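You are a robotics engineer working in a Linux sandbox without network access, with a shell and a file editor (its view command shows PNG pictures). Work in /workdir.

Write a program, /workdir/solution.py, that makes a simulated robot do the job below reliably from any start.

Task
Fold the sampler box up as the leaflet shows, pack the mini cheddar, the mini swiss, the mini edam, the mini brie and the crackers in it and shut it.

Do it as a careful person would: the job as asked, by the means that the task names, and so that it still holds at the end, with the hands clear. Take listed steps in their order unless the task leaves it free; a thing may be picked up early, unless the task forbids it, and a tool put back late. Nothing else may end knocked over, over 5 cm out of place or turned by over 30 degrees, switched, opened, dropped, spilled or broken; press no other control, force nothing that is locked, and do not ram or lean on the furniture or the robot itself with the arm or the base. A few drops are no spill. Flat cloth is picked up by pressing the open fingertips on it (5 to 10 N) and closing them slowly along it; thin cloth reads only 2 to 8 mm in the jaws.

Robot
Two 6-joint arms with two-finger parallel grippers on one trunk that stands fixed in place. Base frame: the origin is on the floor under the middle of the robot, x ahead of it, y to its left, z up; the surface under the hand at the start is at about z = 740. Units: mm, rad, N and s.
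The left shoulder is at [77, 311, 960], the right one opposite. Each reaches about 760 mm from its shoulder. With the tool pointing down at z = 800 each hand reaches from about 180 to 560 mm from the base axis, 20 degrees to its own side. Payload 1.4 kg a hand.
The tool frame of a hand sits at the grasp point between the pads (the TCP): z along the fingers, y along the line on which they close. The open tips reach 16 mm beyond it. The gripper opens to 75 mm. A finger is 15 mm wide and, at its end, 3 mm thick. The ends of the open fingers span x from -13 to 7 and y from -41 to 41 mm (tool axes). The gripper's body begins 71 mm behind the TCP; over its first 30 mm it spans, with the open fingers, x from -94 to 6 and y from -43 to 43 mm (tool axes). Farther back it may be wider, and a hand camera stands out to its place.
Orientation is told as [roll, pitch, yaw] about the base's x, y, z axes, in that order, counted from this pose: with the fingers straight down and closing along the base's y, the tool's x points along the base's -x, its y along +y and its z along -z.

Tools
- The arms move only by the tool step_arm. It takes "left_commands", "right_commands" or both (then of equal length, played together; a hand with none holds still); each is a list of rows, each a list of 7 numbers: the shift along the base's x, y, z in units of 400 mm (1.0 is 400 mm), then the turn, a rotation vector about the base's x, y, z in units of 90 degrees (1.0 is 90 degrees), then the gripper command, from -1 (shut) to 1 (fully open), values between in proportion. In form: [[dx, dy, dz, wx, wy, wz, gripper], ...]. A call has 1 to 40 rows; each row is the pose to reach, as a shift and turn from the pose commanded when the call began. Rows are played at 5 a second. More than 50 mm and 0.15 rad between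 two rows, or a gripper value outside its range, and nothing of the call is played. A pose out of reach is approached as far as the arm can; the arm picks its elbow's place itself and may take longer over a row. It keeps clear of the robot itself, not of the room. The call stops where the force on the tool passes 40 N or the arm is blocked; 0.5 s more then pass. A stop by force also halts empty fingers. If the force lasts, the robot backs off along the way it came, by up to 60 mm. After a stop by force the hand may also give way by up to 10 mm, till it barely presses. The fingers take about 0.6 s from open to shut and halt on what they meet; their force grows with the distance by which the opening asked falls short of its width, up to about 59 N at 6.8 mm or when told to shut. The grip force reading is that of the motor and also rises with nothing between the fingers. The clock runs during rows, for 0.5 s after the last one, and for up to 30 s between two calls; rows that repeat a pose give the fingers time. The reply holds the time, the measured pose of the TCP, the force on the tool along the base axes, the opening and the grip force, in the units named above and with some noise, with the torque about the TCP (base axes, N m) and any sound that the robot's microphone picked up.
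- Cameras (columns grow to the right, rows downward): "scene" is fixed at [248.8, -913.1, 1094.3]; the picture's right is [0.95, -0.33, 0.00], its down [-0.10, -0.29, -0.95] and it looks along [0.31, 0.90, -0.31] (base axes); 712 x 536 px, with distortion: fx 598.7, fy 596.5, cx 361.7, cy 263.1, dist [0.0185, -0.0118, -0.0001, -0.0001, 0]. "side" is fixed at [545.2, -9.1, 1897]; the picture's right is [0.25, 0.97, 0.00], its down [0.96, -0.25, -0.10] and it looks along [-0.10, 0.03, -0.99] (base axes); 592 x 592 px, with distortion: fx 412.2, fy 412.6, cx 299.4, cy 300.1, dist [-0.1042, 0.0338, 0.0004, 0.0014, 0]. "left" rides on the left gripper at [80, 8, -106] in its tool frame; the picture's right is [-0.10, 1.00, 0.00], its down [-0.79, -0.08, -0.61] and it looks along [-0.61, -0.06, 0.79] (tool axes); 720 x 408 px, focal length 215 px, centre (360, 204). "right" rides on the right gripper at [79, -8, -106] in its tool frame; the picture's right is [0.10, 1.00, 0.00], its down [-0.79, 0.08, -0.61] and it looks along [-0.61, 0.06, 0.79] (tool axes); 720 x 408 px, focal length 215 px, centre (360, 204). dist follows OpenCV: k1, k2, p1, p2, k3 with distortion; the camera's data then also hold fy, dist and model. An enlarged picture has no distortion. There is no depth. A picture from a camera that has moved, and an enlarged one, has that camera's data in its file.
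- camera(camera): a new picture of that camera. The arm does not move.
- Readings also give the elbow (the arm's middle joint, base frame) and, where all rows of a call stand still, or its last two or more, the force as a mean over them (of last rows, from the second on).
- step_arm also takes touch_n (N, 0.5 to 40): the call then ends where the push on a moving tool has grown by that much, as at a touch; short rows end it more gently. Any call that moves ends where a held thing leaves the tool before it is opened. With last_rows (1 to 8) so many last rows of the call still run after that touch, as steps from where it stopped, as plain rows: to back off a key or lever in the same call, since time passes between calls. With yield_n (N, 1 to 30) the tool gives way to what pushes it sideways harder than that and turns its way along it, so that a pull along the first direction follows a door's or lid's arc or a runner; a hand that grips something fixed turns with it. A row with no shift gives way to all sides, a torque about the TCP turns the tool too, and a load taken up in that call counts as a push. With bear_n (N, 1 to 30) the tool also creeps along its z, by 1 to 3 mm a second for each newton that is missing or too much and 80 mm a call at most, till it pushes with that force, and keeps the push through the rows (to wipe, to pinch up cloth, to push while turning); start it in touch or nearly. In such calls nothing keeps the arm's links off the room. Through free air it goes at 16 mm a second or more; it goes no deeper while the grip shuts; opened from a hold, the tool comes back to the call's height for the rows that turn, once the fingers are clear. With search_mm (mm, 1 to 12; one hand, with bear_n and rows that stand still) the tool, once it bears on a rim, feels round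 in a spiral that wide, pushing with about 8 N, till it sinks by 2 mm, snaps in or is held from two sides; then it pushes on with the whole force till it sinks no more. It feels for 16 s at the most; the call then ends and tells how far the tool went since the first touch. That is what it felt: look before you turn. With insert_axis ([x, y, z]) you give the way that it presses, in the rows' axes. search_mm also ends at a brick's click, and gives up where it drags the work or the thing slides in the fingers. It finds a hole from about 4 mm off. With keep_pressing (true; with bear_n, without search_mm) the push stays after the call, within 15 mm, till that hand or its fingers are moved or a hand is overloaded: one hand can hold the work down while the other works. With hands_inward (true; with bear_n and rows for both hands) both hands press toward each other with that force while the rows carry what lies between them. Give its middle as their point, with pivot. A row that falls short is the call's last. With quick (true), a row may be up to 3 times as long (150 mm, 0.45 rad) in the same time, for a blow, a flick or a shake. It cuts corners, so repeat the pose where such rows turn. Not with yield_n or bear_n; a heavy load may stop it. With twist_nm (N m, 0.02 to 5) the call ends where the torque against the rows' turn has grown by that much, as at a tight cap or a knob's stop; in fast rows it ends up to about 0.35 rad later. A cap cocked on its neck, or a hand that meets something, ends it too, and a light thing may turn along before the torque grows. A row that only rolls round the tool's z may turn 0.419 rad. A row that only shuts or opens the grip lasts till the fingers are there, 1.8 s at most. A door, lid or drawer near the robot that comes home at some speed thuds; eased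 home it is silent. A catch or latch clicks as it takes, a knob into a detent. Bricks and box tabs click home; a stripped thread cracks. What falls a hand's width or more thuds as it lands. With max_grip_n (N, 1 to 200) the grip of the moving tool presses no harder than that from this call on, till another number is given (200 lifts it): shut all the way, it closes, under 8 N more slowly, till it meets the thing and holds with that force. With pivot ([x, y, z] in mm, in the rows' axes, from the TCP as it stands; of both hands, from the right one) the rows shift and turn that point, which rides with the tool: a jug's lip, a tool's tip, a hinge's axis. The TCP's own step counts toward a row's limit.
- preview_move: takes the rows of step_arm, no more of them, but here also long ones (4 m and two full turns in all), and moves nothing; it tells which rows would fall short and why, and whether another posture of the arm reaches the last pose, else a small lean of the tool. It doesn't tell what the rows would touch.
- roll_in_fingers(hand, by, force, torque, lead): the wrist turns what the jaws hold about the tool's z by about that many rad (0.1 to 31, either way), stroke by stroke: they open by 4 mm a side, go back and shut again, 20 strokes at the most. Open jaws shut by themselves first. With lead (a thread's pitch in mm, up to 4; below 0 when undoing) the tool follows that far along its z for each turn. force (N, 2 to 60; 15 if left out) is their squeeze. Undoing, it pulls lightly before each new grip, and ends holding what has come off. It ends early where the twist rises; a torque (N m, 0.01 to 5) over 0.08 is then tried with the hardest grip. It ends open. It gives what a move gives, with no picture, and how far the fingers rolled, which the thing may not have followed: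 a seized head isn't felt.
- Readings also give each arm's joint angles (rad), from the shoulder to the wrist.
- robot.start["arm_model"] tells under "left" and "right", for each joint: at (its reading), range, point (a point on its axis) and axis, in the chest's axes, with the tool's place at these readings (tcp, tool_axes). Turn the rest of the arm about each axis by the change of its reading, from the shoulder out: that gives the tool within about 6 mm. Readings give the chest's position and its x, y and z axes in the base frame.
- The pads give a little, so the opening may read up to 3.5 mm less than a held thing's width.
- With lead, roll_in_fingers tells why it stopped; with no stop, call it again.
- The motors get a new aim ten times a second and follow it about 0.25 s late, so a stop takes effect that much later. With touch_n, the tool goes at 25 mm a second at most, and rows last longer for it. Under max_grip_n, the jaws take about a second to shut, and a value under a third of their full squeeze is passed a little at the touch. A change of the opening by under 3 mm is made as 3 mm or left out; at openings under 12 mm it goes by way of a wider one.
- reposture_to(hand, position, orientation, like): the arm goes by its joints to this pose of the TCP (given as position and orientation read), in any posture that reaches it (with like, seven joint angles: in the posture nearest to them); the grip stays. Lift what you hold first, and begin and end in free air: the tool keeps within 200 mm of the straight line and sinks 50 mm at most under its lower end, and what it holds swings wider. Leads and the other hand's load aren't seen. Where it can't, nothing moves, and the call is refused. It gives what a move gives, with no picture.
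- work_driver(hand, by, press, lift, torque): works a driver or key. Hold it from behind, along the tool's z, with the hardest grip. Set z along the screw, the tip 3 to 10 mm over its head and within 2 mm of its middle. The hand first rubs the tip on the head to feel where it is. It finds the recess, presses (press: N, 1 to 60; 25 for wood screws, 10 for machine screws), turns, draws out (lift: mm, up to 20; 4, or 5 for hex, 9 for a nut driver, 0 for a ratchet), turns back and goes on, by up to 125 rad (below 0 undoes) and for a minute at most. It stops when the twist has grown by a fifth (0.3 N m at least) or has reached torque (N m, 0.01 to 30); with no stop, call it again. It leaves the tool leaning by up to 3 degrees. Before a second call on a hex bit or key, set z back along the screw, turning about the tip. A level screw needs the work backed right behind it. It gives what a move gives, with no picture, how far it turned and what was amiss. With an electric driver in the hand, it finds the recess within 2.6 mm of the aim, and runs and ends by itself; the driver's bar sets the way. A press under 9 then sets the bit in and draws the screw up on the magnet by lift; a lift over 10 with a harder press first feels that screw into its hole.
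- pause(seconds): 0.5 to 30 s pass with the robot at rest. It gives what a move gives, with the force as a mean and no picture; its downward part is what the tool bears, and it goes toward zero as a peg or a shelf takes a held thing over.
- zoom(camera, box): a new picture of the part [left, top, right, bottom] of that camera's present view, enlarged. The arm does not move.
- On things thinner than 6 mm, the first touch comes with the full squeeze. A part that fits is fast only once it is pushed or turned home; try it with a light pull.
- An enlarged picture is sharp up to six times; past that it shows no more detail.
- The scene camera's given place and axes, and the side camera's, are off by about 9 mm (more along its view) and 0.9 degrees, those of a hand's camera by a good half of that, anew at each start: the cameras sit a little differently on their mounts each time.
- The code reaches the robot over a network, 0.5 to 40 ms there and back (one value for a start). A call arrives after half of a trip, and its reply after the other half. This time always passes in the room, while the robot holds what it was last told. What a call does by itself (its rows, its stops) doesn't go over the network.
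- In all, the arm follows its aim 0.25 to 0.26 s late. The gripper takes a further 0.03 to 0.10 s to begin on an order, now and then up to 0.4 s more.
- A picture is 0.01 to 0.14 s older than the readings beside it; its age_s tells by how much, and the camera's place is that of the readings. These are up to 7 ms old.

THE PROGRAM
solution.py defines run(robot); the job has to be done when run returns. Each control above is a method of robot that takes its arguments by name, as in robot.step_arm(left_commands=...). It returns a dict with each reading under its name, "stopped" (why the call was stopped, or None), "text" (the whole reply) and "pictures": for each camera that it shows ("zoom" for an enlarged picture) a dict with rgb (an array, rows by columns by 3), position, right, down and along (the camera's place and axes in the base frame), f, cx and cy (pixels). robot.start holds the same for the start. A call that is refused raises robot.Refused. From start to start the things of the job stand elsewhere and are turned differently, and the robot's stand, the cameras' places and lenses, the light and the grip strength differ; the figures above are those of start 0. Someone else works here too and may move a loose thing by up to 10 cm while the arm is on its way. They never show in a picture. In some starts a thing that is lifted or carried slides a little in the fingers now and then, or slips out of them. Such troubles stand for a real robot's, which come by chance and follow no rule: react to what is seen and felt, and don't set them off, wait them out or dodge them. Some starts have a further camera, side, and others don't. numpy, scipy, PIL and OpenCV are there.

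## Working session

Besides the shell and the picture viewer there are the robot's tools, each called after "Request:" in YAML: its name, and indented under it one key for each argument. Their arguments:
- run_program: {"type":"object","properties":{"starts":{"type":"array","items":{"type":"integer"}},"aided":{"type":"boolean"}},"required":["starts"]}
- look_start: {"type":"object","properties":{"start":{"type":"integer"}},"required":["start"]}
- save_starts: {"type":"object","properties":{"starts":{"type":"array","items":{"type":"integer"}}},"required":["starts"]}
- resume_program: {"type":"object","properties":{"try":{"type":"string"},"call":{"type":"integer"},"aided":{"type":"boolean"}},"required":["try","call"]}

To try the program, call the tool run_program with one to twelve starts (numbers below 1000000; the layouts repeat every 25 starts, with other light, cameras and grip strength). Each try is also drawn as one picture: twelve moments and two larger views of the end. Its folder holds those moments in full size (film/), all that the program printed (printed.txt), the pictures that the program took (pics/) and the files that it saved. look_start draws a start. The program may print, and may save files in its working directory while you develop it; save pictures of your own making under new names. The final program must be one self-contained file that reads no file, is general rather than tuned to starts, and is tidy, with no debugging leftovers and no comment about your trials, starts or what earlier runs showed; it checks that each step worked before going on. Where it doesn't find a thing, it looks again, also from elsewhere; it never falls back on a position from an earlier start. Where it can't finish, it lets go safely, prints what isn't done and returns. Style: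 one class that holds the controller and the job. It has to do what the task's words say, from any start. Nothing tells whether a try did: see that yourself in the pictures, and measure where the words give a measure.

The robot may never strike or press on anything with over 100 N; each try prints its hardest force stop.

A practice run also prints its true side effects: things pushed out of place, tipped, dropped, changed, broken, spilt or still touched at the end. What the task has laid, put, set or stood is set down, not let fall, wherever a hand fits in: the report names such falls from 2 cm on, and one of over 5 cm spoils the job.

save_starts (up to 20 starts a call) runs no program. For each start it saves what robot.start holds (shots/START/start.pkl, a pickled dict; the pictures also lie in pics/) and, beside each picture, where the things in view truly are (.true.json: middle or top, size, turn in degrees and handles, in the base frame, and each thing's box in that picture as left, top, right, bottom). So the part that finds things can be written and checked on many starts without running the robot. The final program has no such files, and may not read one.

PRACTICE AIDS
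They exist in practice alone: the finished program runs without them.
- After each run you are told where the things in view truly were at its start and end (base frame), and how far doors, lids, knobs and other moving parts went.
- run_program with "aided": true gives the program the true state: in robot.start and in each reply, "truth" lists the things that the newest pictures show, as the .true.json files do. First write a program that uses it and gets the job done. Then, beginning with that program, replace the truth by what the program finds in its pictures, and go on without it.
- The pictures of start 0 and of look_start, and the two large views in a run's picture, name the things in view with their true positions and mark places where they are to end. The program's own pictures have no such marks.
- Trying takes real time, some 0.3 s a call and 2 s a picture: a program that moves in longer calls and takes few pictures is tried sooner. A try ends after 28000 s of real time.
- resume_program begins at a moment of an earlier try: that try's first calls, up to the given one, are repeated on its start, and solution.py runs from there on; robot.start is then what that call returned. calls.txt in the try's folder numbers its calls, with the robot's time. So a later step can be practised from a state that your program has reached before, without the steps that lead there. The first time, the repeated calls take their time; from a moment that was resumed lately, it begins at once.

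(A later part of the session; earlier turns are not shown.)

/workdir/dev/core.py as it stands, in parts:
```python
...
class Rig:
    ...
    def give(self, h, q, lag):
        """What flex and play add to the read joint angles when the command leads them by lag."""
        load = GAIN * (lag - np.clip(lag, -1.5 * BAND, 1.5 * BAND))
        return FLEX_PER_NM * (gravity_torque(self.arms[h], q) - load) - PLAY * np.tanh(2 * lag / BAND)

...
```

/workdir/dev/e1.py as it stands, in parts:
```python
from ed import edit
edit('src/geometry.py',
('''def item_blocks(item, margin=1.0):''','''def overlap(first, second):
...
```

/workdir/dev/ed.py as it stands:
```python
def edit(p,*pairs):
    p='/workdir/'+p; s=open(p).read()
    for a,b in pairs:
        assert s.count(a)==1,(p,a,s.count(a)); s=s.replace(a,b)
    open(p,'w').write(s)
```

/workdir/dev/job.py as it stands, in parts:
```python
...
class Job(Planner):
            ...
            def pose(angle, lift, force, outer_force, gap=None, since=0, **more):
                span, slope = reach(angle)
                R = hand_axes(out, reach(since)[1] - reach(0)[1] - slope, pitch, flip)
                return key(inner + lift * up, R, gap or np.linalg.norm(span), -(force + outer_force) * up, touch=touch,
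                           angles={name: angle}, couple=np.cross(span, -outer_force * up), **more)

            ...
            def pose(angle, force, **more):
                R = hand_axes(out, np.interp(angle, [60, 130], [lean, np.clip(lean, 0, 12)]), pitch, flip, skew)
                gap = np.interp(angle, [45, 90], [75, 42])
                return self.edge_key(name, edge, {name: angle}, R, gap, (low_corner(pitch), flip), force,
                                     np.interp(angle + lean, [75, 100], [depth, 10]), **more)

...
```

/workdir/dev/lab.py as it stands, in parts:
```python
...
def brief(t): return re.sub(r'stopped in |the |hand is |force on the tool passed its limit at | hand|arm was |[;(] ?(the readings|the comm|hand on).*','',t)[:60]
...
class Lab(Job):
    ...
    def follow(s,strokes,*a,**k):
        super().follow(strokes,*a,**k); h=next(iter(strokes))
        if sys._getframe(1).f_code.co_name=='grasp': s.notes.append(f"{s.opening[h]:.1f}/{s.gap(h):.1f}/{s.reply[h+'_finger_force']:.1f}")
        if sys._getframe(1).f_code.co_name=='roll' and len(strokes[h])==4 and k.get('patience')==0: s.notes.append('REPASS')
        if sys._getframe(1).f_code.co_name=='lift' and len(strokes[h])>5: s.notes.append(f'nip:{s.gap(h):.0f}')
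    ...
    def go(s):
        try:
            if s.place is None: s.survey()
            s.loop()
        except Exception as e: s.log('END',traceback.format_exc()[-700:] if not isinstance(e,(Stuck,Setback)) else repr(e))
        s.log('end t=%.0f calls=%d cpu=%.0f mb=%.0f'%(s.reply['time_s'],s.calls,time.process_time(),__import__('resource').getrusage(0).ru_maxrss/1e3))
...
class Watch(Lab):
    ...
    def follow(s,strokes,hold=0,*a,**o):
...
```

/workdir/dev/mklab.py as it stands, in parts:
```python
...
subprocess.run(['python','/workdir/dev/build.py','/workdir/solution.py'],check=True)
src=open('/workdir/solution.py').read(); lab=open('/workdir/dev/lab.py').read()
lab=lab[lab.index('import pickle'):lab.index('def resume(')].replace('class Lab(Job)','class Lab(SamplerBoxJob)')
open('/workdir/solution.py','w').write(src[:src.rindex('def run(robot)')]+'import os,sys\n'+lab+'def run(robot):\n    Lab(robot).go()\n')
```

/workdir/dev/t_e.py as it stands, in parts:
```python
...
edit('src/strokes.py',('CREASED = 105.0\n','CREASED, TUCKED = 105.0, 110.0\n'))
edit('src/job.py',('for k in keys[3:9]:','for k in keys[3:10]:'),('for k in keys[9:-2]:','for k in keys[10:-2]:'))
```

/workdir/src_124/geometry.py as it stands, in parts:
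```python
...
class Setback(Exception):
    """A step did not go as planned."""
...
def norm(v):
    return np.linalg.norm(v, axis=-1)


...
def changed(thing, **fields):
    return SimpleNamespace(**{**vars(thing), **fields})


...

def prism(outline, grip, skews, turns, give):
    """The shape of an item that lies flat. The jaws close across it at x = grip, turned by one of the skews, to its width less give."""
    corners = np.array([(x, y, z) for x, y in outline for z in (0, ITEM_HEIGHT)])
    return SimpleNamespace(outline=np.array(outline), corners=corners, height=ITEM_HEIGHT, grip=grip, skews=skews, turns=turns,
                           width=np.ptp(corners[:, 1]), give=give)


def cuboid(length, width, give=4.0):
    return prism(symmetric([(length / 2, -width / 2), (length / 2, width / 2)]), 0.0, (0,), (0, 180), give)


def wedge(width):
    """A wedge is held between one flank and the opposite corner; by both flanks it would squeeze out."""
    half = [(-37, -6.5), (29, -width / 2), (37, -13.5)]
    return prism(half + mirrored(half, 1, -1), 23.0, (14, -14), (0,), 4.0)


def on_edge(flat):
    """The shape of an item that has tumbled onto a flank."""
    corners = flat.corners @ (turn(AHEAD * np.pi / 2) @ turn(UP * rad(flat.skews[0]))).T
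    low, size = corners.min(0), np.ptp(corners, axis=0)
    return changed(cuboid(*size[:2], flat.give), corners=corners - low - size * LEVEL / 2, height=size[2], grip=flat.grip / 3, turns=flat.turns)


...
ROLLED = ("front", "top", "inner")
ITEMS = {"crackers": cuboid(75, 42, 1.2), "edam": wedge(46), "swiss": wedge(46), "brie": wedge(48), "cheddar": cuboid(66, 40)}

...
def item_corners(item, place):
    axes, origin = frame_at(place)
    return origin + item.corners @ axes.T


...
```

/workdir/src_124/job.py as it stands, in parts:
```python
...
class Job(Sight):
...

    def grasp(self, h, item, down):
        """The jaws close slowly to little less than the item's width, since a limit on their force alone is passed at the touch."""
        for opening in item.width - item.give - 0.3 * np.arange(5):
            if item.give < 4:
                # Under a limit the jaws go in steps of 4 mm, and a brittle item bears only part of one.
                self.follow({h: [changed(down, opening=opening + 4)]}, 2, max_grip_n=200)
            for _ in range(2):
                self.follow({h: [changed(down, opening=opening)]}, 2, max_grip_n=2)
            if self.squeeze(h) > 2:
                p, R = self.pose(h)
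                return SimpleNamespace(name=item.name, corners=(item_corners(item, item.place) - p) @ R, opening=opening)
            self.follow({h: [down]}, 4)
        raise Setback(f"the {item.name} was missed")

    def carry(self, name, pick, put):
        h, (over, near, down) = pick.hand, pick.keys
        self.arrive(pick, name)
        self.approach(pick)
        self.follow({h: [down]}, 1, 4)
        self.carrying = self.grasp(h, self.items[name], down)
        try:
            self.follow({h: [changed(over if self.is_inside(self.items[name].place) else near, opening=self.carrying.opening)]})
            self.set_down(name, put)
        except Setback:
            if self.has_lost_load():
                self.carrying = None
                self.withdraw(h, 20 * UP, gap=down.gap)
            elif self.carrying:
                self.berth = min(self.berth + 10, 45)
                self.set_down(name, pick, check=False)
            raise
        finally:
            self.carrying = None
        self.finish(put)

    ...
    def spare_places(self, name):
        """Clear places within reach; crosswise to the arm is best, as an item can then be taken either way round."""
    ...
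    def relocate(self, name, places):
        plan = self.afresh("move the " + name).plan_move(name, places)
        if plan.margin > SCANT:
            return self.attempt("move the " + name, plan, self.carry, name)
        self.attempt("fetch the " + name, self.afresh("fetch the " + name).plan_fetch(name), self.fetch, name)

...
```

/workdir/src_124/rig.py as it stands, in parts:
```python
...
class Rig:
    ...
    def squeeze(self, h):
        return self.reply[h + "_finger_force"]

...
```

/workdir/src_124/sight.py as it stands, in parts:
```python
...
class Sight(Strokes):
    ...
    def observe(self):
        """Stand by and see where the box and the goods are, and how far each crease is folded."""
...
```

```bash
cd /workdir; python - <<'EOF'
import sys; sys.path.insert(0,'dev')
from ed import edit
edit('src/geometry.py',
('def prism(outline, grip, skews, turns, give):','def prism(outline, grip, skews, turns, brittle=False):'),
('turned by one of the skews, to its width less give."""','turned by one of the skews."""'),
('give=give)','brittle=brittle)'),
('def cuboid(length, width, give=4.0):','def cuboid(length, width, brittle=False):'),
('(0, 180), give)','(0, 180), brittle)'),
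('(14, -14), (0,), 4.0)','(14, -14), (0,))'),
('flat.give)','flat.brittle)'),
('cuboid(75, 42, 1.2)','cuboid(75, 42, brittle=True)'))
s=open('src/job.py').read()
a=s.index('    def grasp(self, h, item, down):'); b=s.index('    def carry(self')
s=s[:a]+'''    def clamp(self, h, item, down):
        """The opening that holds an item; it is little less than the width, since a limit on the force alone is passed at the touch."""
        for opening in item.width - 4 - 0.3 * np.arange(5):
            for _ in range(2):
                self.follow({h: [changed(down, opening=opening)]}, 2, max_grip_n=2)
            if self.squeeze(h) > 2:
                return opening
            self.follow({h: [down]}, 4)
        raise Setback(f"the {item.name} was missed")

    def cradle(self, h, item, down):
        """The opening that holds a brittle item, which bears only the jaws' least step, of 3 mm, ending just past the touch.

        The jaws move by whole millimetres. Each step ends a millimetre deeper than the last, but not while the item stands askew."""
        least = item.width + 2.4
        for attempt in range(8):
            self.follow({h: [down]}, 2, max_grip_n=200)
            start = self.gap(h) - np.floor(self.gap(h) - least)
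            for opening in (start, start - 2.1):
                self.follow({h: [changed(down, opening=opening)]}, 2)
            held = self.squeeze(h) > 2
            if held and (self.gap(h) < item.width or attempt > 4):
                return opening
            least = start - (0.5 if held else 1.15)
        self.follow({h: [down]}, 2)
        raise Setback(f"the {item.name} were missed")

    def grasp(self, h, item, down):
        opening = (self.cradle if item.brittle else self.clamp)(h, item, down)
        p, R = self.pose(h)
        return SimpleNamespace(name=item.name, corners=(item_corners(item, item.place) - p) @ R, opening=opening)

'''+s[b:]
open('src/job.py','w').write(s)
edit('dev/lab.py',("co_name=='grasp': s.notes","co_name in('clamp','cradle') and s.opening[h]<ITEMS['brie'].width: s.notes"))
EOF
python dev/mklab.py; wc solution.py; cat dev/mklab.py | head -30
```

```text
2557 lines
  2666  17907 148053 solution.py
"""solution.py = built program + Lab logging, in one file"""
import subprocess,re
subprocess.run(['python','/workdir/dev/build.py','/workdir/solution.py'],check=True)
src=open('/workdir/solution.py').read(); lab=open('/workdir/dev/lab.py').read()
lab=lab[lab.index('import pickle'):lab.index('def resume(')].replace('class Lab(Job)','class Lab(SamplerBoxJob)')
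open('/workdir/solution.py','w').write(src[:src.rindex('def run(robot)')]+'import os,sys\n'+lab+'def run(robot):\n    Lab(robot).go()\n')
```

```bash
cd /workdir; cp solution.py /tmp/lab130.py; cat > solution.py <<'EOF'
import sys; sys.path.insert(0,'/workdir/dev')
from lab import *
class Grip(Lab):
    n=0
    def work(s):
        s.mark=s.calls; s.observe(); s.n+=1; s.tried={}
        if s.n>7: return False
        here=s.items['crackers'].place
        s.relocate('crackers',{p:c+s.chance.uniform(0,1) for p,c in s.spare_places('crackers').items() if norm(np.array(p[:2])-here[:2])>120})
        return True
def run(robot):
    Grip(robot).go()
EOF
```

```text
(no output)
```

Request:
run_program:
  starts: [426,428,103]
  aided: true

```text
start 426: the program ran to its end; ended at 342 s after 434 calls; force stops 0; side effects: none; picture: runs/130_start426/film.png
truly, at the start (base frame, mm): sampler box middle [494.0, 104.0, 741.0], turned 171.0 degrees; mini cheddar middle [467.0, 422.0, 751.0], turned -42.0 degrees; sampler box inside top [494.0, 103.0, 743.0], turned 171.0 degrees; mini swiss middle [376.0, -403.0, 751.0], turned -103.0 degrees; mini edam middle [568.0, 448.0, 751.0], turned -120.0 degrees; mini brie middle [684.0, 353.0, 751.0], turned -113.0 degrees; crackers middle [493.0, -391.0, 751.0], turned 117.0 degrees; sampler box right front ear middle [392.0, 249.0, 741.0], turned to -0.0 degrees (shut 90.0, open 0.0); sampler box right side middle [372.0, 123.0, 741.0], turned to 0.0 degrees (shut 90.0, open 0.0); sampler box front wall middle [514.0, 231.0, 741.0], turned to -0.0 degrees (shut 90.0, open 0.0); sampler box wall top middle [518.0, 261.0, 741.0], turned to -0.0 degrees (shut 90.0, open 0.0); sampler box inner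 wall middle [523.0, 290.0, 741.0], turned to 0.0 degrees (shut 90.0, open 0.0); sampler box right back ear middle [352.0, -3.0, 741.0], turned to 0.0 degrees (shut 90.0, open 0.0); sampler box lid flap middle [437.0, -261.0, 741.0], turned to 0.0 degrees (shut 90.0, open 0.0); sampler box back wall middle [474.0, -22.0, 741.0], turned to -0.0 degrees (shut 90.0, open 0.0); sampler box left front ear middle [635.0, 211.0, 741.0], turned to -0.0 degrees (shut 90.0, open 0.0)
truly, at the end (base frame, mm): sampler box middle [494.0, 104.0, 741.0], turned 171.0 degrees; mini cheddar middle [467.0, 422.0, 751.0], turned -42.0 degrees; sampler box inside top [494.0, 103.0, 743.0], turned 171.0 degrees; mini swiss middle [376.0, -403.0, 751.0], turned -103.0 degrees; mini edam middle [568.0, 448.0, 751.0], turned -120.0 degrees; mini brie middle [684.0, 353.0, 751.0], turned -113.0 degrees; crackers middle [481.0, -440.0, 751.0], turned 71.0 degrees; sampler box right front ear middle [392.0, 249.0, 741.0], turned to -0.0 degrees (shut 90.0, open 0.0); sampler box lid flap middle [437.0, -261.0, 741.0], turned to 0.0 degrees (shut 90.0, open 0.0); sampler box inner wall middle [523.0, 290.0, 741.0], turned to 0.0 degrees (shut 90.0, open 0.0); sampler box wall top middle [518.0, 261.0, 741.0], turned to -0.0 degrees (shut 90.0, open 0.0); sampler box front wall middle [514.0, 231.0, 741.0], turned to -0.0 degrees (shut 90.0, open 0.0); sampler box right side middle [372.0, 123.0, 741.0], turned to 0.0 degrees (shut 90.0, open 0.0); sampler box right lid wing middle [343.0, -130.0, 741.0], turned to 0.0 degrees (shut 90.0, open 0.0); sampler box lid middle [455.0, -144.0, 741.0], turned to 0.0 degrees (shut 90.0, open 0.0)
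truly, parts that move: sampler box right front ear turns from 90 (shut) to 0 (open) degrees: -0 at the start, -0 to -0 on the way, -0 at the end; sampler box right side turns from 90 (shut) to 0 (open) degrees: 0 at the start, 0 to 0 on the way, 0 at the end; sampler box front wall turns from 90 (shut) to 0 (open) degrees: -0 at the start, -0 to -0 on the way, -0 at the end; sampler box wall top turns from 90 (shut) to 0 (open) degrees: -0 at the start, -0 to -0 on the way, -0 at the end; sampler box inner wall turns from 90 (shut) to 0 (open) degrees: 0 at the start, 0 to 0 on the way, 0 at the end; sampler box right back ear turns from 90 (shut) to 0 (open) degrees: 0 at the start, 0 to 0 on the way, 0 at the end; sampler box lid flap turns from 90 (shut) to 0 (open) degrees: 0 at the start, 0 to 0 on the way, 0 at the end; sampler box back wall turns from 90 (shut) to 0 (open) degrees: -0 at the start, -0 to -0 on the way, -0 at the end

start 428: the program ran to its end; ended at 338 s after 419 calls; force stops 0; side effects: none; picture: runs/130_start428/film.png
truly, at the start (base frame, mm): sampler box middle [441.0, -62.0, 741.0], turned -166.0 degrees; mini cheddar middle [425.0, 234.0, 751.0], turned -41.0 degrees; sampler box inside top [441.0, -63.0, 743.0], turned -166.0 degrees; mini swiss middle [297.0, -288.0, 751.0], turned -74.0 degrees; mini edam middle [635.0, 233.0, 751.0], turned -65.0 degrees; mini brie middle [505.0, 339.0, 751.0], turned -116.0 degrees; crackers middle [574.0, -518.0, 751.0], turned -179.0 degrees; sampler box right side middle [322.0, -92.0, 741.0], turned to 0.0 degrees (shut 90.0, open 0.0); sampler box right back ear middle [353.0, -216.0, 741.0], turned to 0.0 degrees (shut 90.0, open 0.0); sampler box right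 front ear middle [290.0, 32.0, 741.0], turned to -0.0 degrees (shut 90.0, open 0.0); sampler box inner wall middle [395.0, 120.0, 741.0], turned to 0.0 degrees (shut 90.0, open 0.0); sampler box wall top middle [402.0, 92.0, 741.0], turned to -0.0 degrees (shut 90.0, open 0.0); sampler box back wall middle [473.0, -186.0, 741.0], turned to -0.0 degrees (shut 90.0, open 0.0); sampler box front wall middle [409.0, 63.0, 741.0], turned to -0.0 degrees (shut 90.0, open 0.0); sampler box right lid wing middle [395.0, -336.0, 741.0], turned to 0.0 degrees (shut 90.0, open 0.0); sampler box lid middle [503.0, -305.0, 741.0], turned to 0.0 degrees (shut 90.0, open 0.0)
truly, at the end (base frame, mm): sampler box middle [441.0, -62.0, 741.0], turned -166.0 degrees; mini cheddar middle [425.0, 234.0, 751.0], turned -41.0 degrees; sampler box inside top [441.0, -63.0, 743.0], turned -166.0 degrees; mini swiss middle [297.0, -288.0, 751.0], turned -74.0 degrees; mini edam middle [635.0, 233.0, 751.0], turned -65.0 degrees; mini brie middle [505.0, 339.0, 751.0], turned -116.0 degrees; crackers middle [402.0, -572.0, 751.0], turned 51.0 degrees; sampler box right lid wing middle [395.0, -336.0, 741.0], turned to 0.0 degrees (shut 90.0, open 0.0); sampler box right back ear middle [353.0, -216.0, 741.0], turned to 0.0 degrees (shut 90.0, open 0.0); sampler box lid middle [503.0, -305.0, 741.0], turned to 0.0 degrees (shut 90.0, open 0.0); sampler box lid flap middle [533.0, -420.0, 741.0], turned to 0.0 degrees (shut 90.0, open 0.0); sampler box back wall middle [473.0, -186.0, 741.0], turned to -0.0 degrees (shut 90.0, open 0.0); sampler box inner wall middle [395.0, 120.0, 741.0], turned to 0.0 degrees (shut 90.0, open 0.0); sampler box right side middle [322.0, -92.0, 741.0],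 turned to 0.0 degrees (shut 90.0, open 0.0); sampler box wall top middle [402.0, 92.0, 741.0], turned to -0.0 degrees (shut 90.0, open 0.0); sampler box left lid wing middle [614.0, -280.0, 741.0], turned to 0.0 degrees (shut 90.0, open 0.0)
truly, parts that move: sampler box right side turns from 90 (shut) to 0 (open) degrees: 0 at the start, 0 to 0 on the way, 0 at the end; sampler box right back ear turns from 90 (shut) to 0 (open) degrees: 0 at the start, 0 to 0 on the way, 0 at the end; sampler box right front ear turns from 90 (shut) to 0 (open) degrees: -0 at the start, -0 to -0 on the way, -0 at the end; sampler box inner wall turns from 90 (shut) to 0 (open) degrees: 0 at the start, 0 to 0 on the way, 0 at the end; sampler box wall top turns from 90 (shut) to 0 (open) degrees: -0 at the start, -0 to -0 on the way, -0 at the end; sampler box back wall turns from 90 (shut) to 0 (open) degrees: -0 at the start, -0 to -0 on the way, -0 at the end; sampler box front wall turns from 90 (shut) to 0 (open) degrees: -0 at the start, -0 to -0 on the way, -0 at the end; sampler box right lid wing turns from 90 (shut) to 0 (open) degrees: 0 at the start, 0 to 0 on the way, 0 at the end

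start 103: the program ran to its end; ended at 341 s after 443 calls; force stops 0; side effects: none; picture: runs/130_start103/film.png
truly, at the start (base frame, mm): sampler box middle [441.0, -62.0, 741.0], turned -166.0 degrees; mini cheddar middle [425.0, 234.0, 751.0], turned -41.0 degrees; sampler box inside top [441.0, -63.0, 743.0], turned -166.0 degrees; mini swiss middle [297.0, -288.0, 751.0], turned -74.0 degrees; mini edam middle [635.0, 233.0, 751.0], turned -65.0 degrees; mini brie middle [505.0, 339.0, 751.0], turned -116.0 degrees; crackers middle [574.0, -518.0, 751.0], turned -179.0 degrees; sampler box right side middle [322.0, -92.0, 741.0], turned to 0.0 degrees (shut 90.0, open 0.0); sampler box right back ear middle [353.0, -216.0, 741.0], turned to 0.0 degrees (shut 90.0, open 0.0); sampler box right front ear middle [290.0, 32.0, 741.0], turned to -0.0 degrees (shut 90.0, open 0.0); sampler box back wall middle [473.0, -186.0, 741.0], turned to -0.0 degrees (shut 90.0, open 0.0); sampler box right lid wing middle [395.0, -336.0, 741.0], turned to 0.0 degrees (shut 90.0, open 0.0); sampler box front wall middle [409.0, 63.0, 741.0], turned to -0.0 degrees (shut 90.0, open 0.0); sampler box wall top middle [402.0, 92.0, 741.0], turned to -0.0 degrees (shut 90.0, open 0.0); sampler box lid middle [503.0, -305.0, 741.0], turned to 0.0 degrees (shut 90.0, open 0.0); sampler box inner wall middle [395.0, 120.0, 741.0], turned to 0.0 degrees (shut 90.0, open 0.0)
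truly, at the end (base frame, mm): sampler box middle [441.0, -62.0, 741.0], turned -166.0 degrees; mini cheddar middle [425.0, 234.0, 751.0], turned -41.0 degrees; sampler box inside top [441.0, -63.0, 743.0], turned -166.0 degrees; mini swiss middle [297.0, -288.0, 751.0], turned -74.0 degrees; mini edam middle [635.0, 233.0, 751.0], turned -65.0 degrees; mini brie middle [505.0, 339.0, 751.0], turned -116.0 degrees; crackers middle [325.0, -648.0, 751.0], turned 37.0 degrees; sampler box right lid wing middle [395.0, -336.0, 741.0], turned to 0.0 degrees (shut 90.0, open 0.0); sampler box right back ear middle [353.0, -216.0, 741.0], turned to 0.0 degrees (shut 90.0, open 0.0); sampler box lid middle [503.0, -305.0, 741.0], turned to 0.0 degrees (shut 90.0, open 0.0); sampler box lid flap middle [533.0, -420.0, 741.0], turned to 0.0 degrees (shut 90.0, open 0.0); sampler box back wall middle [473.0, -186.0, 741.0], turned to -0.0 degrees (shut 90.0, open 0.0); sampler box inner wall middle [395.0, 120.0, 741.0], turned to 0.0 degrees (shut 90.0, open 0.0); sampler box right side middle [322.0, -92.0, 741.0], turned to 0.0 degrees (shut 90.0, open 0.0); sampler box wall top middle [402.0, 92.0, 741.0], turned to -0.0 degrees (shut 90.0, open 0.0); sampler box left lid wing middle [614.0, -280.0, 741.0], turned to 0.0 degrees (shut 90.0, open 0.0)
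truly, parts that move: sampler box right side turns from 90 (shut) to 0 (open) degrees: 0 at the start, 0 to 0 on the way, 0 at the end; sampler box right back ear turns from 90 (shut) to 0 (open) degrees: 0 at the start, 0 to 0 on the way, 0 at the end; sampler box right front ear turns from 90 (shut) to 0 (open) degrees: -0 at the start, -0 to -0 on the way, -0 at the end; sampler box back wall turns from 90 (shut) to 0 (open) degrees: -0 at the start, -0 to -0 on the way, -0 at the end; sampler box right lid wing turns from 90 (shut) to 0 (open) degrees: 0 at the start, 0 to 0 on the way, 0 at the end; sampler box front wall turns from 90 (shut) to 0 (open) degrees: -0 at the start, -0 to -0 on the way, -0 at the end; sampler box wall top turns from 90 (shut) to 0 (open) degrees: -0 at the start, -0 to -0 on the way, -0 at the end; sampler box lid turns from 90 (shut) to 0 (open) degrees: 0 at the start, 0 to 0 on the way, 0 at the end
```

```bash
cd /workdir; for d in runs/130_*; do echo $d; cut -c1-220 $d/log.txt; done
```

```text
runs/130_start103
survey t=67 (439,-63,194) table 258.0 gains
   ->
@66 t=67 move the crackers 3.9 r3.0 pla=[_572_-520____0],gri=[_1_23__0] | r2.3 pla=[_448_-615___-2],gri=[_1_23__0]
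   -> 45.0/45.0/0.0 42.9/42.0/0.0 44.0/43.9/0.1 41.9/41.4/2.8
@117 t=110 move the crackers 4.4 r2.6 pla=[_448_-613___-2],gri=[-1__0__0] | r5.0 pla=[_347_-533___-2],gri=[-1__0__0]
   -> [settle 7] 45.0/45.0/0.0 42.9/42.1/0.4 44.1/44.1/0.2 42.0/41.5/1.7 43.5/43.5/0.0 41.4/41.2/3.3
@174 t=146 move the crackers 4.2 r5.0 pla=[_345_-531___-2],gri=[-1__0__0] | r2.6 pla=[_448_-615____1],gri=[-1__0__0]
   -> 44.8/44.9/0.2 42.7/42.0/0.9 44.0/43.9/0.0 41.9/41.4/2.4
@229 t=187 move the crackers 4.4 r2.6 pla=[_448_-613____1],gri=[1_0_0] | r5.0 pla=[_347_-533____1],gri=[1_0_0]
   -> 44.5/44.4/0.1 42.4/41.7/1.7 43.7/43.6/0.1 41.6/41.2/3.4
@274 t=217 move the crackers 4.4 r5.0 pla=[_344_-531____1],gri=[1_0_0] | r2.6 pla=[_484_-565___-2],gri=[1_0_0]
   -> 45.1/45.1/0.1 43.0/42.1/0.0 44.1/44.1/0.1 42.0/41.5/2.6
@331 t=259 move the crackers 4.3 r2.8 pla=[_482_-562___-2],gri=[1_0_0] | r4.1 pla=[_314_-459____1],gri=[1_0_0]
   -> 44.5/44.5/0.1 42.4/41.7/1.6 43.7/43.6/0.0 41.6/41.2/3.4
@386 t=301 move the crackers 4.3 r3.4 pla=[_312_-458____1],gri=[-1__0__0] | r4.6 pla=[_325_-651___-2],gri=[-1__0__0]
   -> 45.1/45.1/0.2 43.0/42.1/0.1 44.1/44.2/0.0 42.0/41.7/3.3
end t=340 calls=443 cpu=21 mb=267
runs/130_start426
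survey t=67 (478,110,172) table 290.0 gains
   -> front=24 inner=101 top=80 TRUE inner=0 TRUE front=-0
@66 t=70 move the crackers 4.2 r3.9 pla=[_482_-385___-1],gri=[1_0_0] | r4.4 pla=[_433_-533___-2],gri=[1_0_0]
   SETBACK 77 crackers has moved relocate/carry/arrive/confirm/confirm
   -> TRUE inner=0 TRUE front=-0
     goods: crackers off 76
@83 t=84 move the crackers 3.7 r3.9 pla=[_528_-445___-1],gri=[_1_12__0] | r5.4 pla=[_433_-533____0],gri=[_1_12__0]
   -> TRUE inner=0 TRUE front=-0 [settle 5] 45.2/45.4/0.1 43.1/42.1/0.0 44.2/44.3/0.1 42.1/41.8/2.1
@138 t=123 move the crackers 4.1 r3.9 pla=[_431_-527____0],gri=[1_0_0] | r3.8 pla=[_492_-384____1],gri=[1_0_0]
   -> TRUE inner=0 TRUE front=-0 44.5/44.6/0.1 42.4/41.8/1.0 43.9/43.9/0.0 41.8/41.4/2.6
@193 t=158 move the crackers 4.3 r3.9 pla=[_488_-382____1],gri=[1_0_0] | r4.9 pla=[_347_-533___-2],gri=[1_0_0]
   -> TRUE inner=0 TRUE front=-0 [settle 4] 45.2/45.4/0.1 43.1/42.5/0.2 44.2/44.3/0.2 42.1/41.8/1.8 43.9/43.6/0.0 41.8/41.4/2.7
     goods: 7 views crackers off 8
@256 t=219 move the crackers 4.4 r5.7 pla=[_343_-526___-2],gri=[-1__0__0] | r4.4 pla=[_458_-486____1],gri=[-1__0__0]
   -> TRUE inner=0 TRUE front=-0 [fix r [-3  4  0]] 45.2/45.4/0.0 43.1/42.5/0.1 44.2/44.3/0.0 42.1/41.8/2.0 43.5/43.6/0.1 41.4/41.4/3.0
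@322 t=262 move the crackers 4.4 r4.4 pla=[_457_-482____1],gri=[1_0_0] | r5.1 pla=[_347_-533____1],gri=[1_0_0]
   -> TRUE inner=0 TRUE front=-0 45.2/45.4/0.1 43.1/42.5/0.5 44.2/44.3/0.0 42.1/41.8/1.9 43.9/43.9/0.1 41.8/41.4/2.9
@379 t=298 move the crackers 4.2 r5.4 pla=[_348_-530____1],gri=[-1__0__0] | r4.4 pla=[_478_-436___-2],gri=[-1__0__0]
   -> TRUE inner=0 TRUE front=-0 [fix r [3 2 0]] 45.2/45.0/0.0 43.1/42.1/0.1 44.2/44.3/0.1 42.1/41.4/2.3
     goods: crackers off 8
end t=340 calls=434 cpu=25 mb=275
runs/130_start428
survey t=68 (439,-64,194) table 258.0 gains
   ->
@66 t=68 move the crackers 3.9 r3.1 pla=[_571_-520____0],gri=[_1_23__0] | r2.3 pla=[_448_-615___-2],gri=[_1_23__0]
   -> [settle 5] 45.0/45.0/0.1 42.9/42.0/0.0 44.0/44.0/0.3 41.9/41.5/2.8
@121 t=112 move the crackers 4.5 r2.7 pla=[_446_-614___-2],gri=[1_0_0] | r5.0 pla=[_317_-566____1],gri=[1_0_0]
   -> 44.5/44.5/0.1 42.4/41.8/1.3 43.8/43.8/0.1 41.7/41.2/3.2
@172 t=152 move the crackers 4.4 r5.0 pla=[_313_-565____1],gri=[1_0_0] | r2.6 pla=[_448_-615___-2],gri=[1_0_0]
   -> 44.9/45.0/0.0 42.8/42.0/0.0 44.0/44.0/0.1 41.9/41.5/2.9
@223 t=192 move the crackers 4.5 r2.7 pla=[_447_-614___-2],gri=[-1__0__0] | r5.0 pla=[_317_-566____1],gri=[-1__0__0]
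   -> 44.5/44.5/0.7 42.4/41.7/1.5 43.7/43.7/0.0 41.6/41.2/3.3
@266 t=229 move the crackers 4.4 r5.0 pla=[_315_-562____1],gri=[-1__0__0] | r4.6 pla=[_433_-533___-2],gri=[-1__0__0]
   -> 44.4/44.4/0.0 42.3/41.7/1.9 43.7/43.7/0.1 41.6/41.2/3.5
@319 t=271 move the crackers 4.4 r4.7 pla=[_428_-532___-2],gri=[1_0_0] | r3.5 pla=[_314_-459___-2],gri=[1_0_0]
   -> 45.3/45.3/0.1 43.2/42.4/0.1 44.3/44.3/0.0 42.2/41.6/1.9 43.6/43.6/0.0 41.5/41.2/3.7
@364 t=305 move the crackers 4.3 r4.0 pla=[_313_-456___-2],gri=[-1__0__0] | r4.6 pla=[_402_-577___-2],gri=[-1__0__0]
   -> 45.3/45.3/0.0 43.2/42.4/0.0 44.3/44.3/0.1 42.2/41.6/2.1
end t=336 calls=419 cpu=21 mb=266
```

```bash
cd /workdir; head -12 runs/125_start426/log.txt | cut -c1-200; cd dev; python ob.py 130_start426 0; cat ob.py; grep -n "def find_box" -A62 ../src/sight.py
```

```text
survey t=67 (478,110,172) table 290.0 gains
   -> front=24 inner=101 top=80
@66 t=69 lift the side+ 2.3 l1.1 alo=0,fli=1,pit=0
   -> s+=18 nip:53 nip:49
@111 t=110 fold the side+ 2.3 l1.8 alo=0,fli=1,ske=0,lea=28,pit=-15 | r1.4 spo=[-20__70],hea=192,pit=30
   -> s+=80 fe+=-22 be+=-24 [settle 5] [settle 5]
@195 t=170 move the swiss 4.6 r5.8 pla=[_365_-398___-2],gri=[_-1___0_-14] | r5.7 pla=[_395_-456___-2],gri=[_-1___0_-14]
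   -> 42.0/56.2/0.1 42.0/46.1/20.2
@238 t=207 make way to lift the side- 4.2 r1.7 alo=40,fli=1,pit=15
   -> (382,31,170) off [-3.5  0.7  0.3] front=0 inner=0 top=0
@279 t=246 lift the side- 1.4 r3.7 alo=80,fli=-1,pit=15
   -> (378,31,170) off [-4.   0.  -0.1] s-=16 nip:50 nip:48
"""python ob.py RUN n [cams] : the pictures of the first observation after call n"""
from data import *
run,n=sys.argv[1],int(sys.argv[2]); cams=sys.argv[3].split(',') if len(sys.argv)>3 else ['scene','side','left','right']
r=next(r for r in dataset(run) if r['kind']=='observe' and r['shots'][0]['n']>n)
sheet([pic(s)['rgb'] for s in r['shots'][-4:] if s['cam'] in cams],2,640)
143:    def find_box(self):
144-        for _ in range(3):
145-            guess, views = self.place, [self.view(name, self.box_corners()) for name in self.cameras]
146-            self.place, self.angles = meaning(track_box(views, state_of(guess, self.angles)))
147-            if norm(self.place - guess) < 20:
148-                break
149-        rolled = self.angles["top"] + self.angles["inner"] > 165
150-        self.latched = self.angles["front"] > 80 and (self.latched or self.clicked or rolled)
151-        if self.latched:
152-            self.angles.update(dict.fromkeys(("front", *EARS[:2]), 90.0), top=80.0, inner=100.0)
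153-            self.angles.update({side: np.clip(self.angles[side], 86, 90) for side in SIDES})
154-
155-    def outlooks(self):
156-        """More and more views of the table: first from where the cameras are, then from a hand that goes looking."""
157-        tray = self.spot("base", *np.array(list(product((-120, 120), (-120, 120), (0, 50)))).T[..., None])
158-        yield [self.view_of_goods(name, 1.0, points) for name in self.fixed for points in (None, tray)[:1 + bool(self.packed)]]
159-        yield [self.view_of_goods(h, 0.4) for h in HANDS]
160-        for h, bearing in product(HANDS, (-25, 50)):
161-            foot = self.arms[h].points[0]
162-            heading = bearing * np.sign(foot[1])
163-            point = foot * LEVEL + 370 * turn(UP * rad(heading))[:, 0] + (TABLE + 215) * UP
164-            self.travel(h, inverse(self.arms[h], point, hand_axes(ACROSS, pitch=20, skew=heading))[0], 75.0, 1)
165-            yield [self.view_of_goods(name, 0.7) for name in (h, *self.fixed)]
166-
167-    def find_goods(self):
168-        """Look till each item is clearly seen, or nothing speaks against its being where it was."""
169-        def is_sure(item):
170-            return item.score > (0 if item.name in self.items and norm(item.place - self.items[item.name].place) < 6 else 0.8)
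171-
172-        views, self.close_views = self.close_views, []
173-        for more in self.outlooks():
174-            views += more
175-            found = locate_items(views, self.items, self.packed, self.table)
176-            if len(found) == len(ITEMS) and all(name in self.packed or is_sure(item) for name, item in found.items()):
177-                break
178-        self.items = found
179-        self.packed = {name: seen_from(self.place, item.place) for name, item in found.items() if name in self.packed and self.is_inside(item.place)}
180-        self.stand_by()
181-
182-    def note(self, name, place):
183-        """An item has been put to a place."""
184-        self.items[name] = changed(self.items[name], place=place)
185-        if self.is_inside(place):
186-            self.packed[name] = seen_from(self.place, place)
187-
188-    def confirm(self, h, tip, name=None):
189-        """See with a hand's own camera that its work is in place, and correct the arm's model by the little that it seems off."""
190-        if name:
191-            old, views = self.items[name], [self.view_of_goods(h)]
192-            near = fit_item(views, old, 0)
193-            pivot, shift, spin = frame_at(old.place)[1], (near.place - old.place) * LEVEL, (near.place - old.place) * UP
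194-            if near.score < max(0.25, fit_shapes(views, name, old.place).score - 0.15) or norm(shift) > 14:
195-                self.close_views = views
196-                raise Moved(f"the {name} has moved")
197-        else:
198-            pivot, (shift, spin, match) = tip, fit_to_box(self.view(h), state_of(self.place, self.angles), tip, self.chance)
199-            if match < 0.15 or norm(shift) > 10:
200-                raise Moved("the box has moved")
201-            shift, spin = shift / 2, spin / 2
202-        back, (R, t) = turn(-spin), self.arms[h].stand
203-        self.arms[h].stand = (back @ R, back @ (t - shift - pivot) + pivot)
```

View /workdir/dev/m.png

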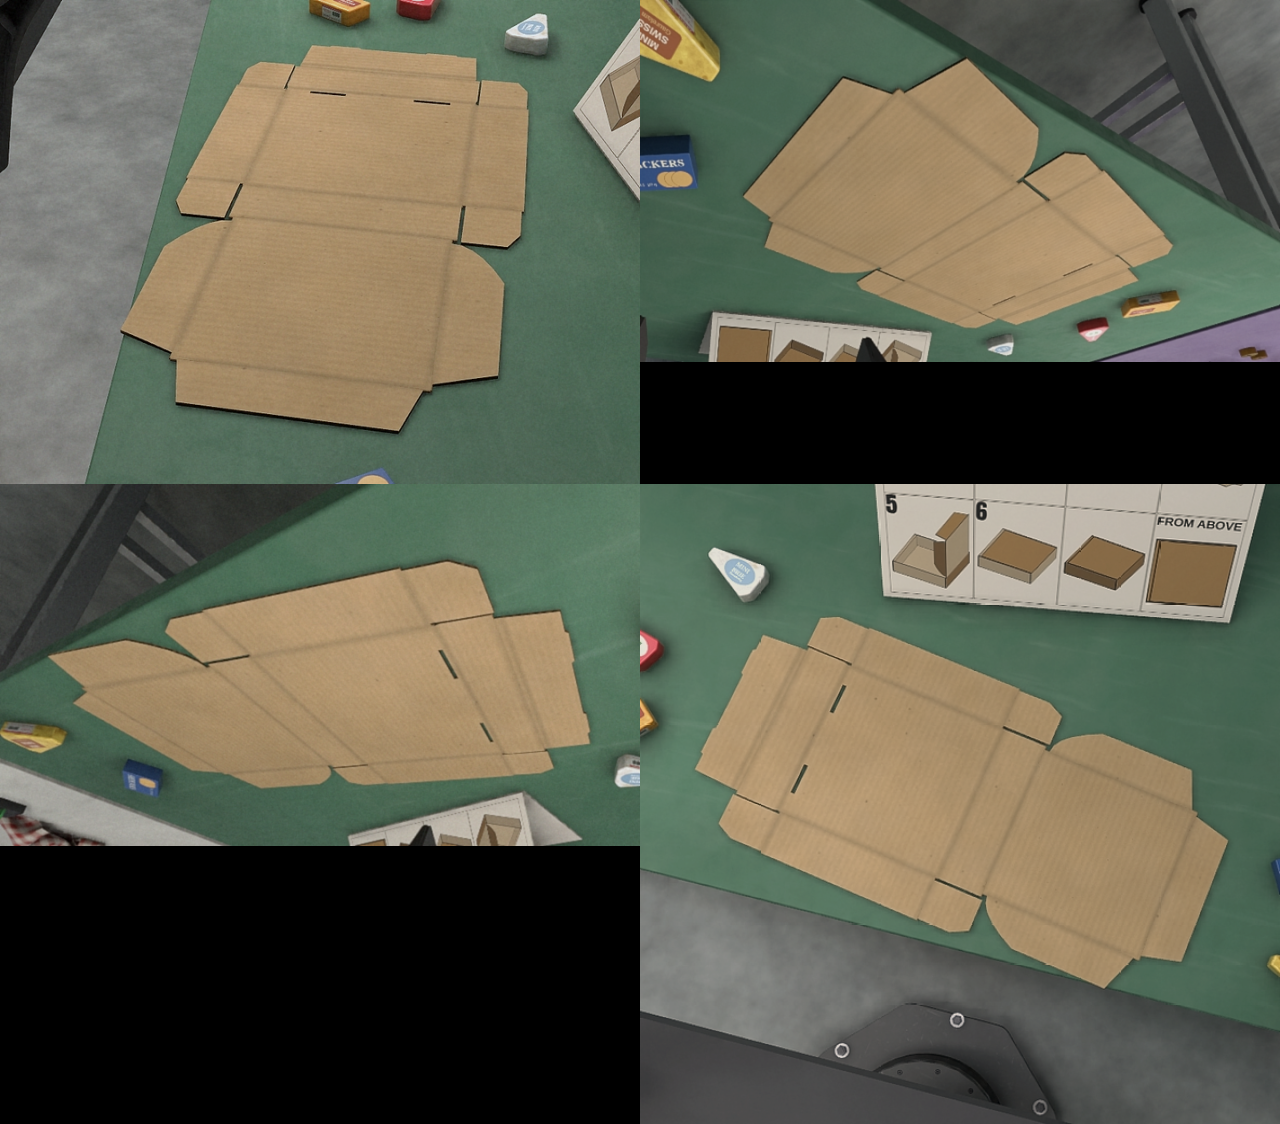

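```bash
cd /workdir; grep -n "^def track_box" -B62 -A48 src/vision.py
```

```text
317-    sunk = sum(np.maximum(TABLE - 2 - outline_of(name, frame)[..., 2].min(-1), 0) for name, frame in frames.items() if name not in EARS)
318-    bent = np.minimum(np.abs(states[:, 3:]), 2).sum(1)
319-    return states[(rate(frames) - pull * np.sqrt(np.abs(states - state)).sum(1) - 5 * sunk - 2 * bent).argmax()]
320-
321-
322-def around(state, count, **steps):
323-    choices = {name: state[ENTRIES.index(name)] + step * np.arange(-count, count + 1) for name, step in steps.items()}
324-    return {name: np.unique(values.clip(*RANGES[name][:2])) if name in RANGES else values for name, values in choices.items()}
325-
326-
327-def find_place(views, state, steps):
328-    """The state with the box's place searched for, in the steps from far to near."""
329-    images = [view.card - view.table for view in views]
330-    for step in steps:
331-        rate = partial(cover_score, views, images, stride=8) if step > 5 else partial(rim_score, views, 3.0 if step > 1 else 0.8, stride=5)
332-        state = scan(state, around(state, 2, x=step, y=step, yaw=step / 4), partial(rate, names=PANELS), 0.1)
333-    return state
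334-
335-
336-def find_angles(views, state, names):
337-    """The state with the named creases, the first of which carries the others, searched for over their whole range."""
338-    moving, stride = subtree(names[0]), 2 * len(names) - 1
339-    others = {name: frame for name, frame in panel_frames(*meaning(state)).items() if name not in moving}
340-    images = [view.card * (1.3 - silhouette(view, others)) - 0.3 - 0.7 * view.table for view in views]
341-
342-    def rate(frames):
343-        return cover_score(views, images, frames, moving, stride) + rim_score(views, 3.0, frames, moving, stride)
344-
345-    return scan(state, {name: np.arange(*RANGES[name]) for name in names}, rate, 1.0)
346-
347-
348-def correct_aim(view, state, reach=rad(0.6)):
349-    """Shift the picture of a camera whose aim is a little off so that it fits the box."""
350-    def shifted(shift):
351-        return changed(view, picture={**view.picture, "cx": view.picture["cx"] + shift[0], "cy": view.picture["cy"] + shift[1]})
352-
353-    frames = frames_of(state[None])
354-    for blur, step in ((3.0, reach / 2), (0.8, reach / 6)):
355-        shifts = view.picture["f"] * step * np.array(list(product(range(-2, 3), repeat=2)))
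356-        view.picture = max(map(shifted, shifts), key=lambda other: rim_score([other], blur, frames, PANELS, 3)[0]).picture
357-
358-
359-def fit_to_box(view, state, pivot, chance):
360-    """The shift, and the turn about a pivot, that the box seems to have in a close view, and the share of its rims that then match."""
361-    frames = frames_of(state[None])
362-    points, directions = rims_of(frames, PANELS)
363-    shown = next(in_sight([view], frames, points)) & in_view(view.picture, view.pose, points) & (norm(points - pivot) < 330)
364-    points, directions = points[shown] - pivot, directions[shown]
365-    if len(points) < 40:
366-        return np.zeros(3), np.zeros(3), 1.0
367-    weights, scales = 1 / (0.5 + norm(points) / 200), np.r_[3, 3, 3, rad([0.8] * 3)]
368-    mean, cloud = np.zeros(6), np.eye(6)
369-    for blur in [3.0] * 5 + [0.8] * 9:
370-        trials = chance.multivariate_normal(mean, cloud, 120)
371-        axes = turn(trials[:, 3:] * scales[3:]).transpose(0, 2, 1)
372-        match = rim_match(view, view.edges[blur], points @ axes + (pivot + trials[:, :3] * scales[:3])[:, None], directions @ axes)
373-        best = np.argsort(0.7 * (trials ** 2).sum(1) - match @ weights)[:24]
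374-        cloud = 0.3 * cloud + 0.7 * (trials[best] - mean).T @ (trials[best] - mean) / len(best)
375-        mean = trials[best].mean(0)
376-    return *np.split(mean * scales, 2), match[best].mean()
377-
378-
379:def track_box(views, state):
380-    """The box's state, from a guess; the views with loose aim are corrected on the way."""
381-    for steps in ((30, 15, 8, 4, 2), (4, 2)):
382-        state = find_place(views, state, steps)
383-        for names in (*zip(SIDES), ("front", "inner"), ("back", "lid"), *zip((*EARS, *WINGS, "flap"))):
384-            state = find_angles(views, state, names)
385-    for blur, step in ((3.0, 2.0), (0.8, 0.8)):
386-        for view in views:
387-            if view.loose:
388-                correct_aim(view, state, rad(0.3 * step))
389-        state = find_place(views, state, [0.6 * step])
390-        for levers in ({"front": 1, "inner": 0.5}, {"back": 1.5, "lid": 1.2}, *({name: 0.8} for name in (*SIDES, *EARS, *WINGS, "flap"))):
391-            rate = partial(rim_score, views, blur, names=subtree(next(iter(levers))), stride=2 * len(levers) - 1)
392-            state = scan(state, around(state, 5, **{name: step / lever for name, lever in levers.items()}), rate, 0.2)
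393-    return state
394-
395-
396-# ------------------------------------------------------------------ finding the goods
397-
398-
399-def item_marks(shape, spacing=4.0):
400-    """Points that fill a shape's faces, and for each the normal times the share of a flat item's top that it stands for."""
401-    hull, marks = ConvexHull(shape.corners), []
402-    for (a, b, c), normal in zip(shape.corners[hull.simplices], hull.equations[:, :3]):
403-        spots = scattered(norm(np.cross(b - a, c - a)) // spacing ** 2 * (normal[2] > -0.9))
404-        marks += [[*(a + u * (b - a) + v * (c - a)), *normal] for u, v in spots if u + v < 1]
405-    marks = np.array(marks, np.float32)
406-    return marks[:, :3], marks[:, 3:] * np.float32(spacing ** 2 * ITEM_HEIGHT / hull.volume)
407-
408-
409-# An item is one of its shapes with a place; its odds count toward its score.
410-SHAPES = {name: [changed(shape, name=name, marks=item_marks(shape), odds=odds) for shape, odds in ((flat, 0), (on_edge(flat), -0.1))]
411-          for name, flat in ITEMS.items()}
412-
413-
414-def hidden_by(view, balls, blocks):
415-    """The pixels that balls and blocks cover."""
416-    mask = np.zeros(view.card.shape, np.uint8)
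417-    for centre, radius in zip(*balls):
418-        depth = (centre - view.pose[1]) @ view.pose[0][:, 2]
419-        if depth > 3 * radius:
420-            cv2.circle(mask, project(view.picture, view.pose, centre).astype(int).tolist(), int(view.picture["f"] * radius / depth), 1, -1)
421-    for axes, middle, half in blocks:
422-        corners = project(view.picture, view.pose, middle + np.array(list(product((-1, 1), repeat=3))) * half @ axes.T)
423-        cv2.fillConvexPoly(mask, cv2.convexHull(np.clip(corners, -9000, 9000).astype(np.int32)), 1)
424-    return mask
425-
426-
427-def item_evidence(view, frames, hidden):
```

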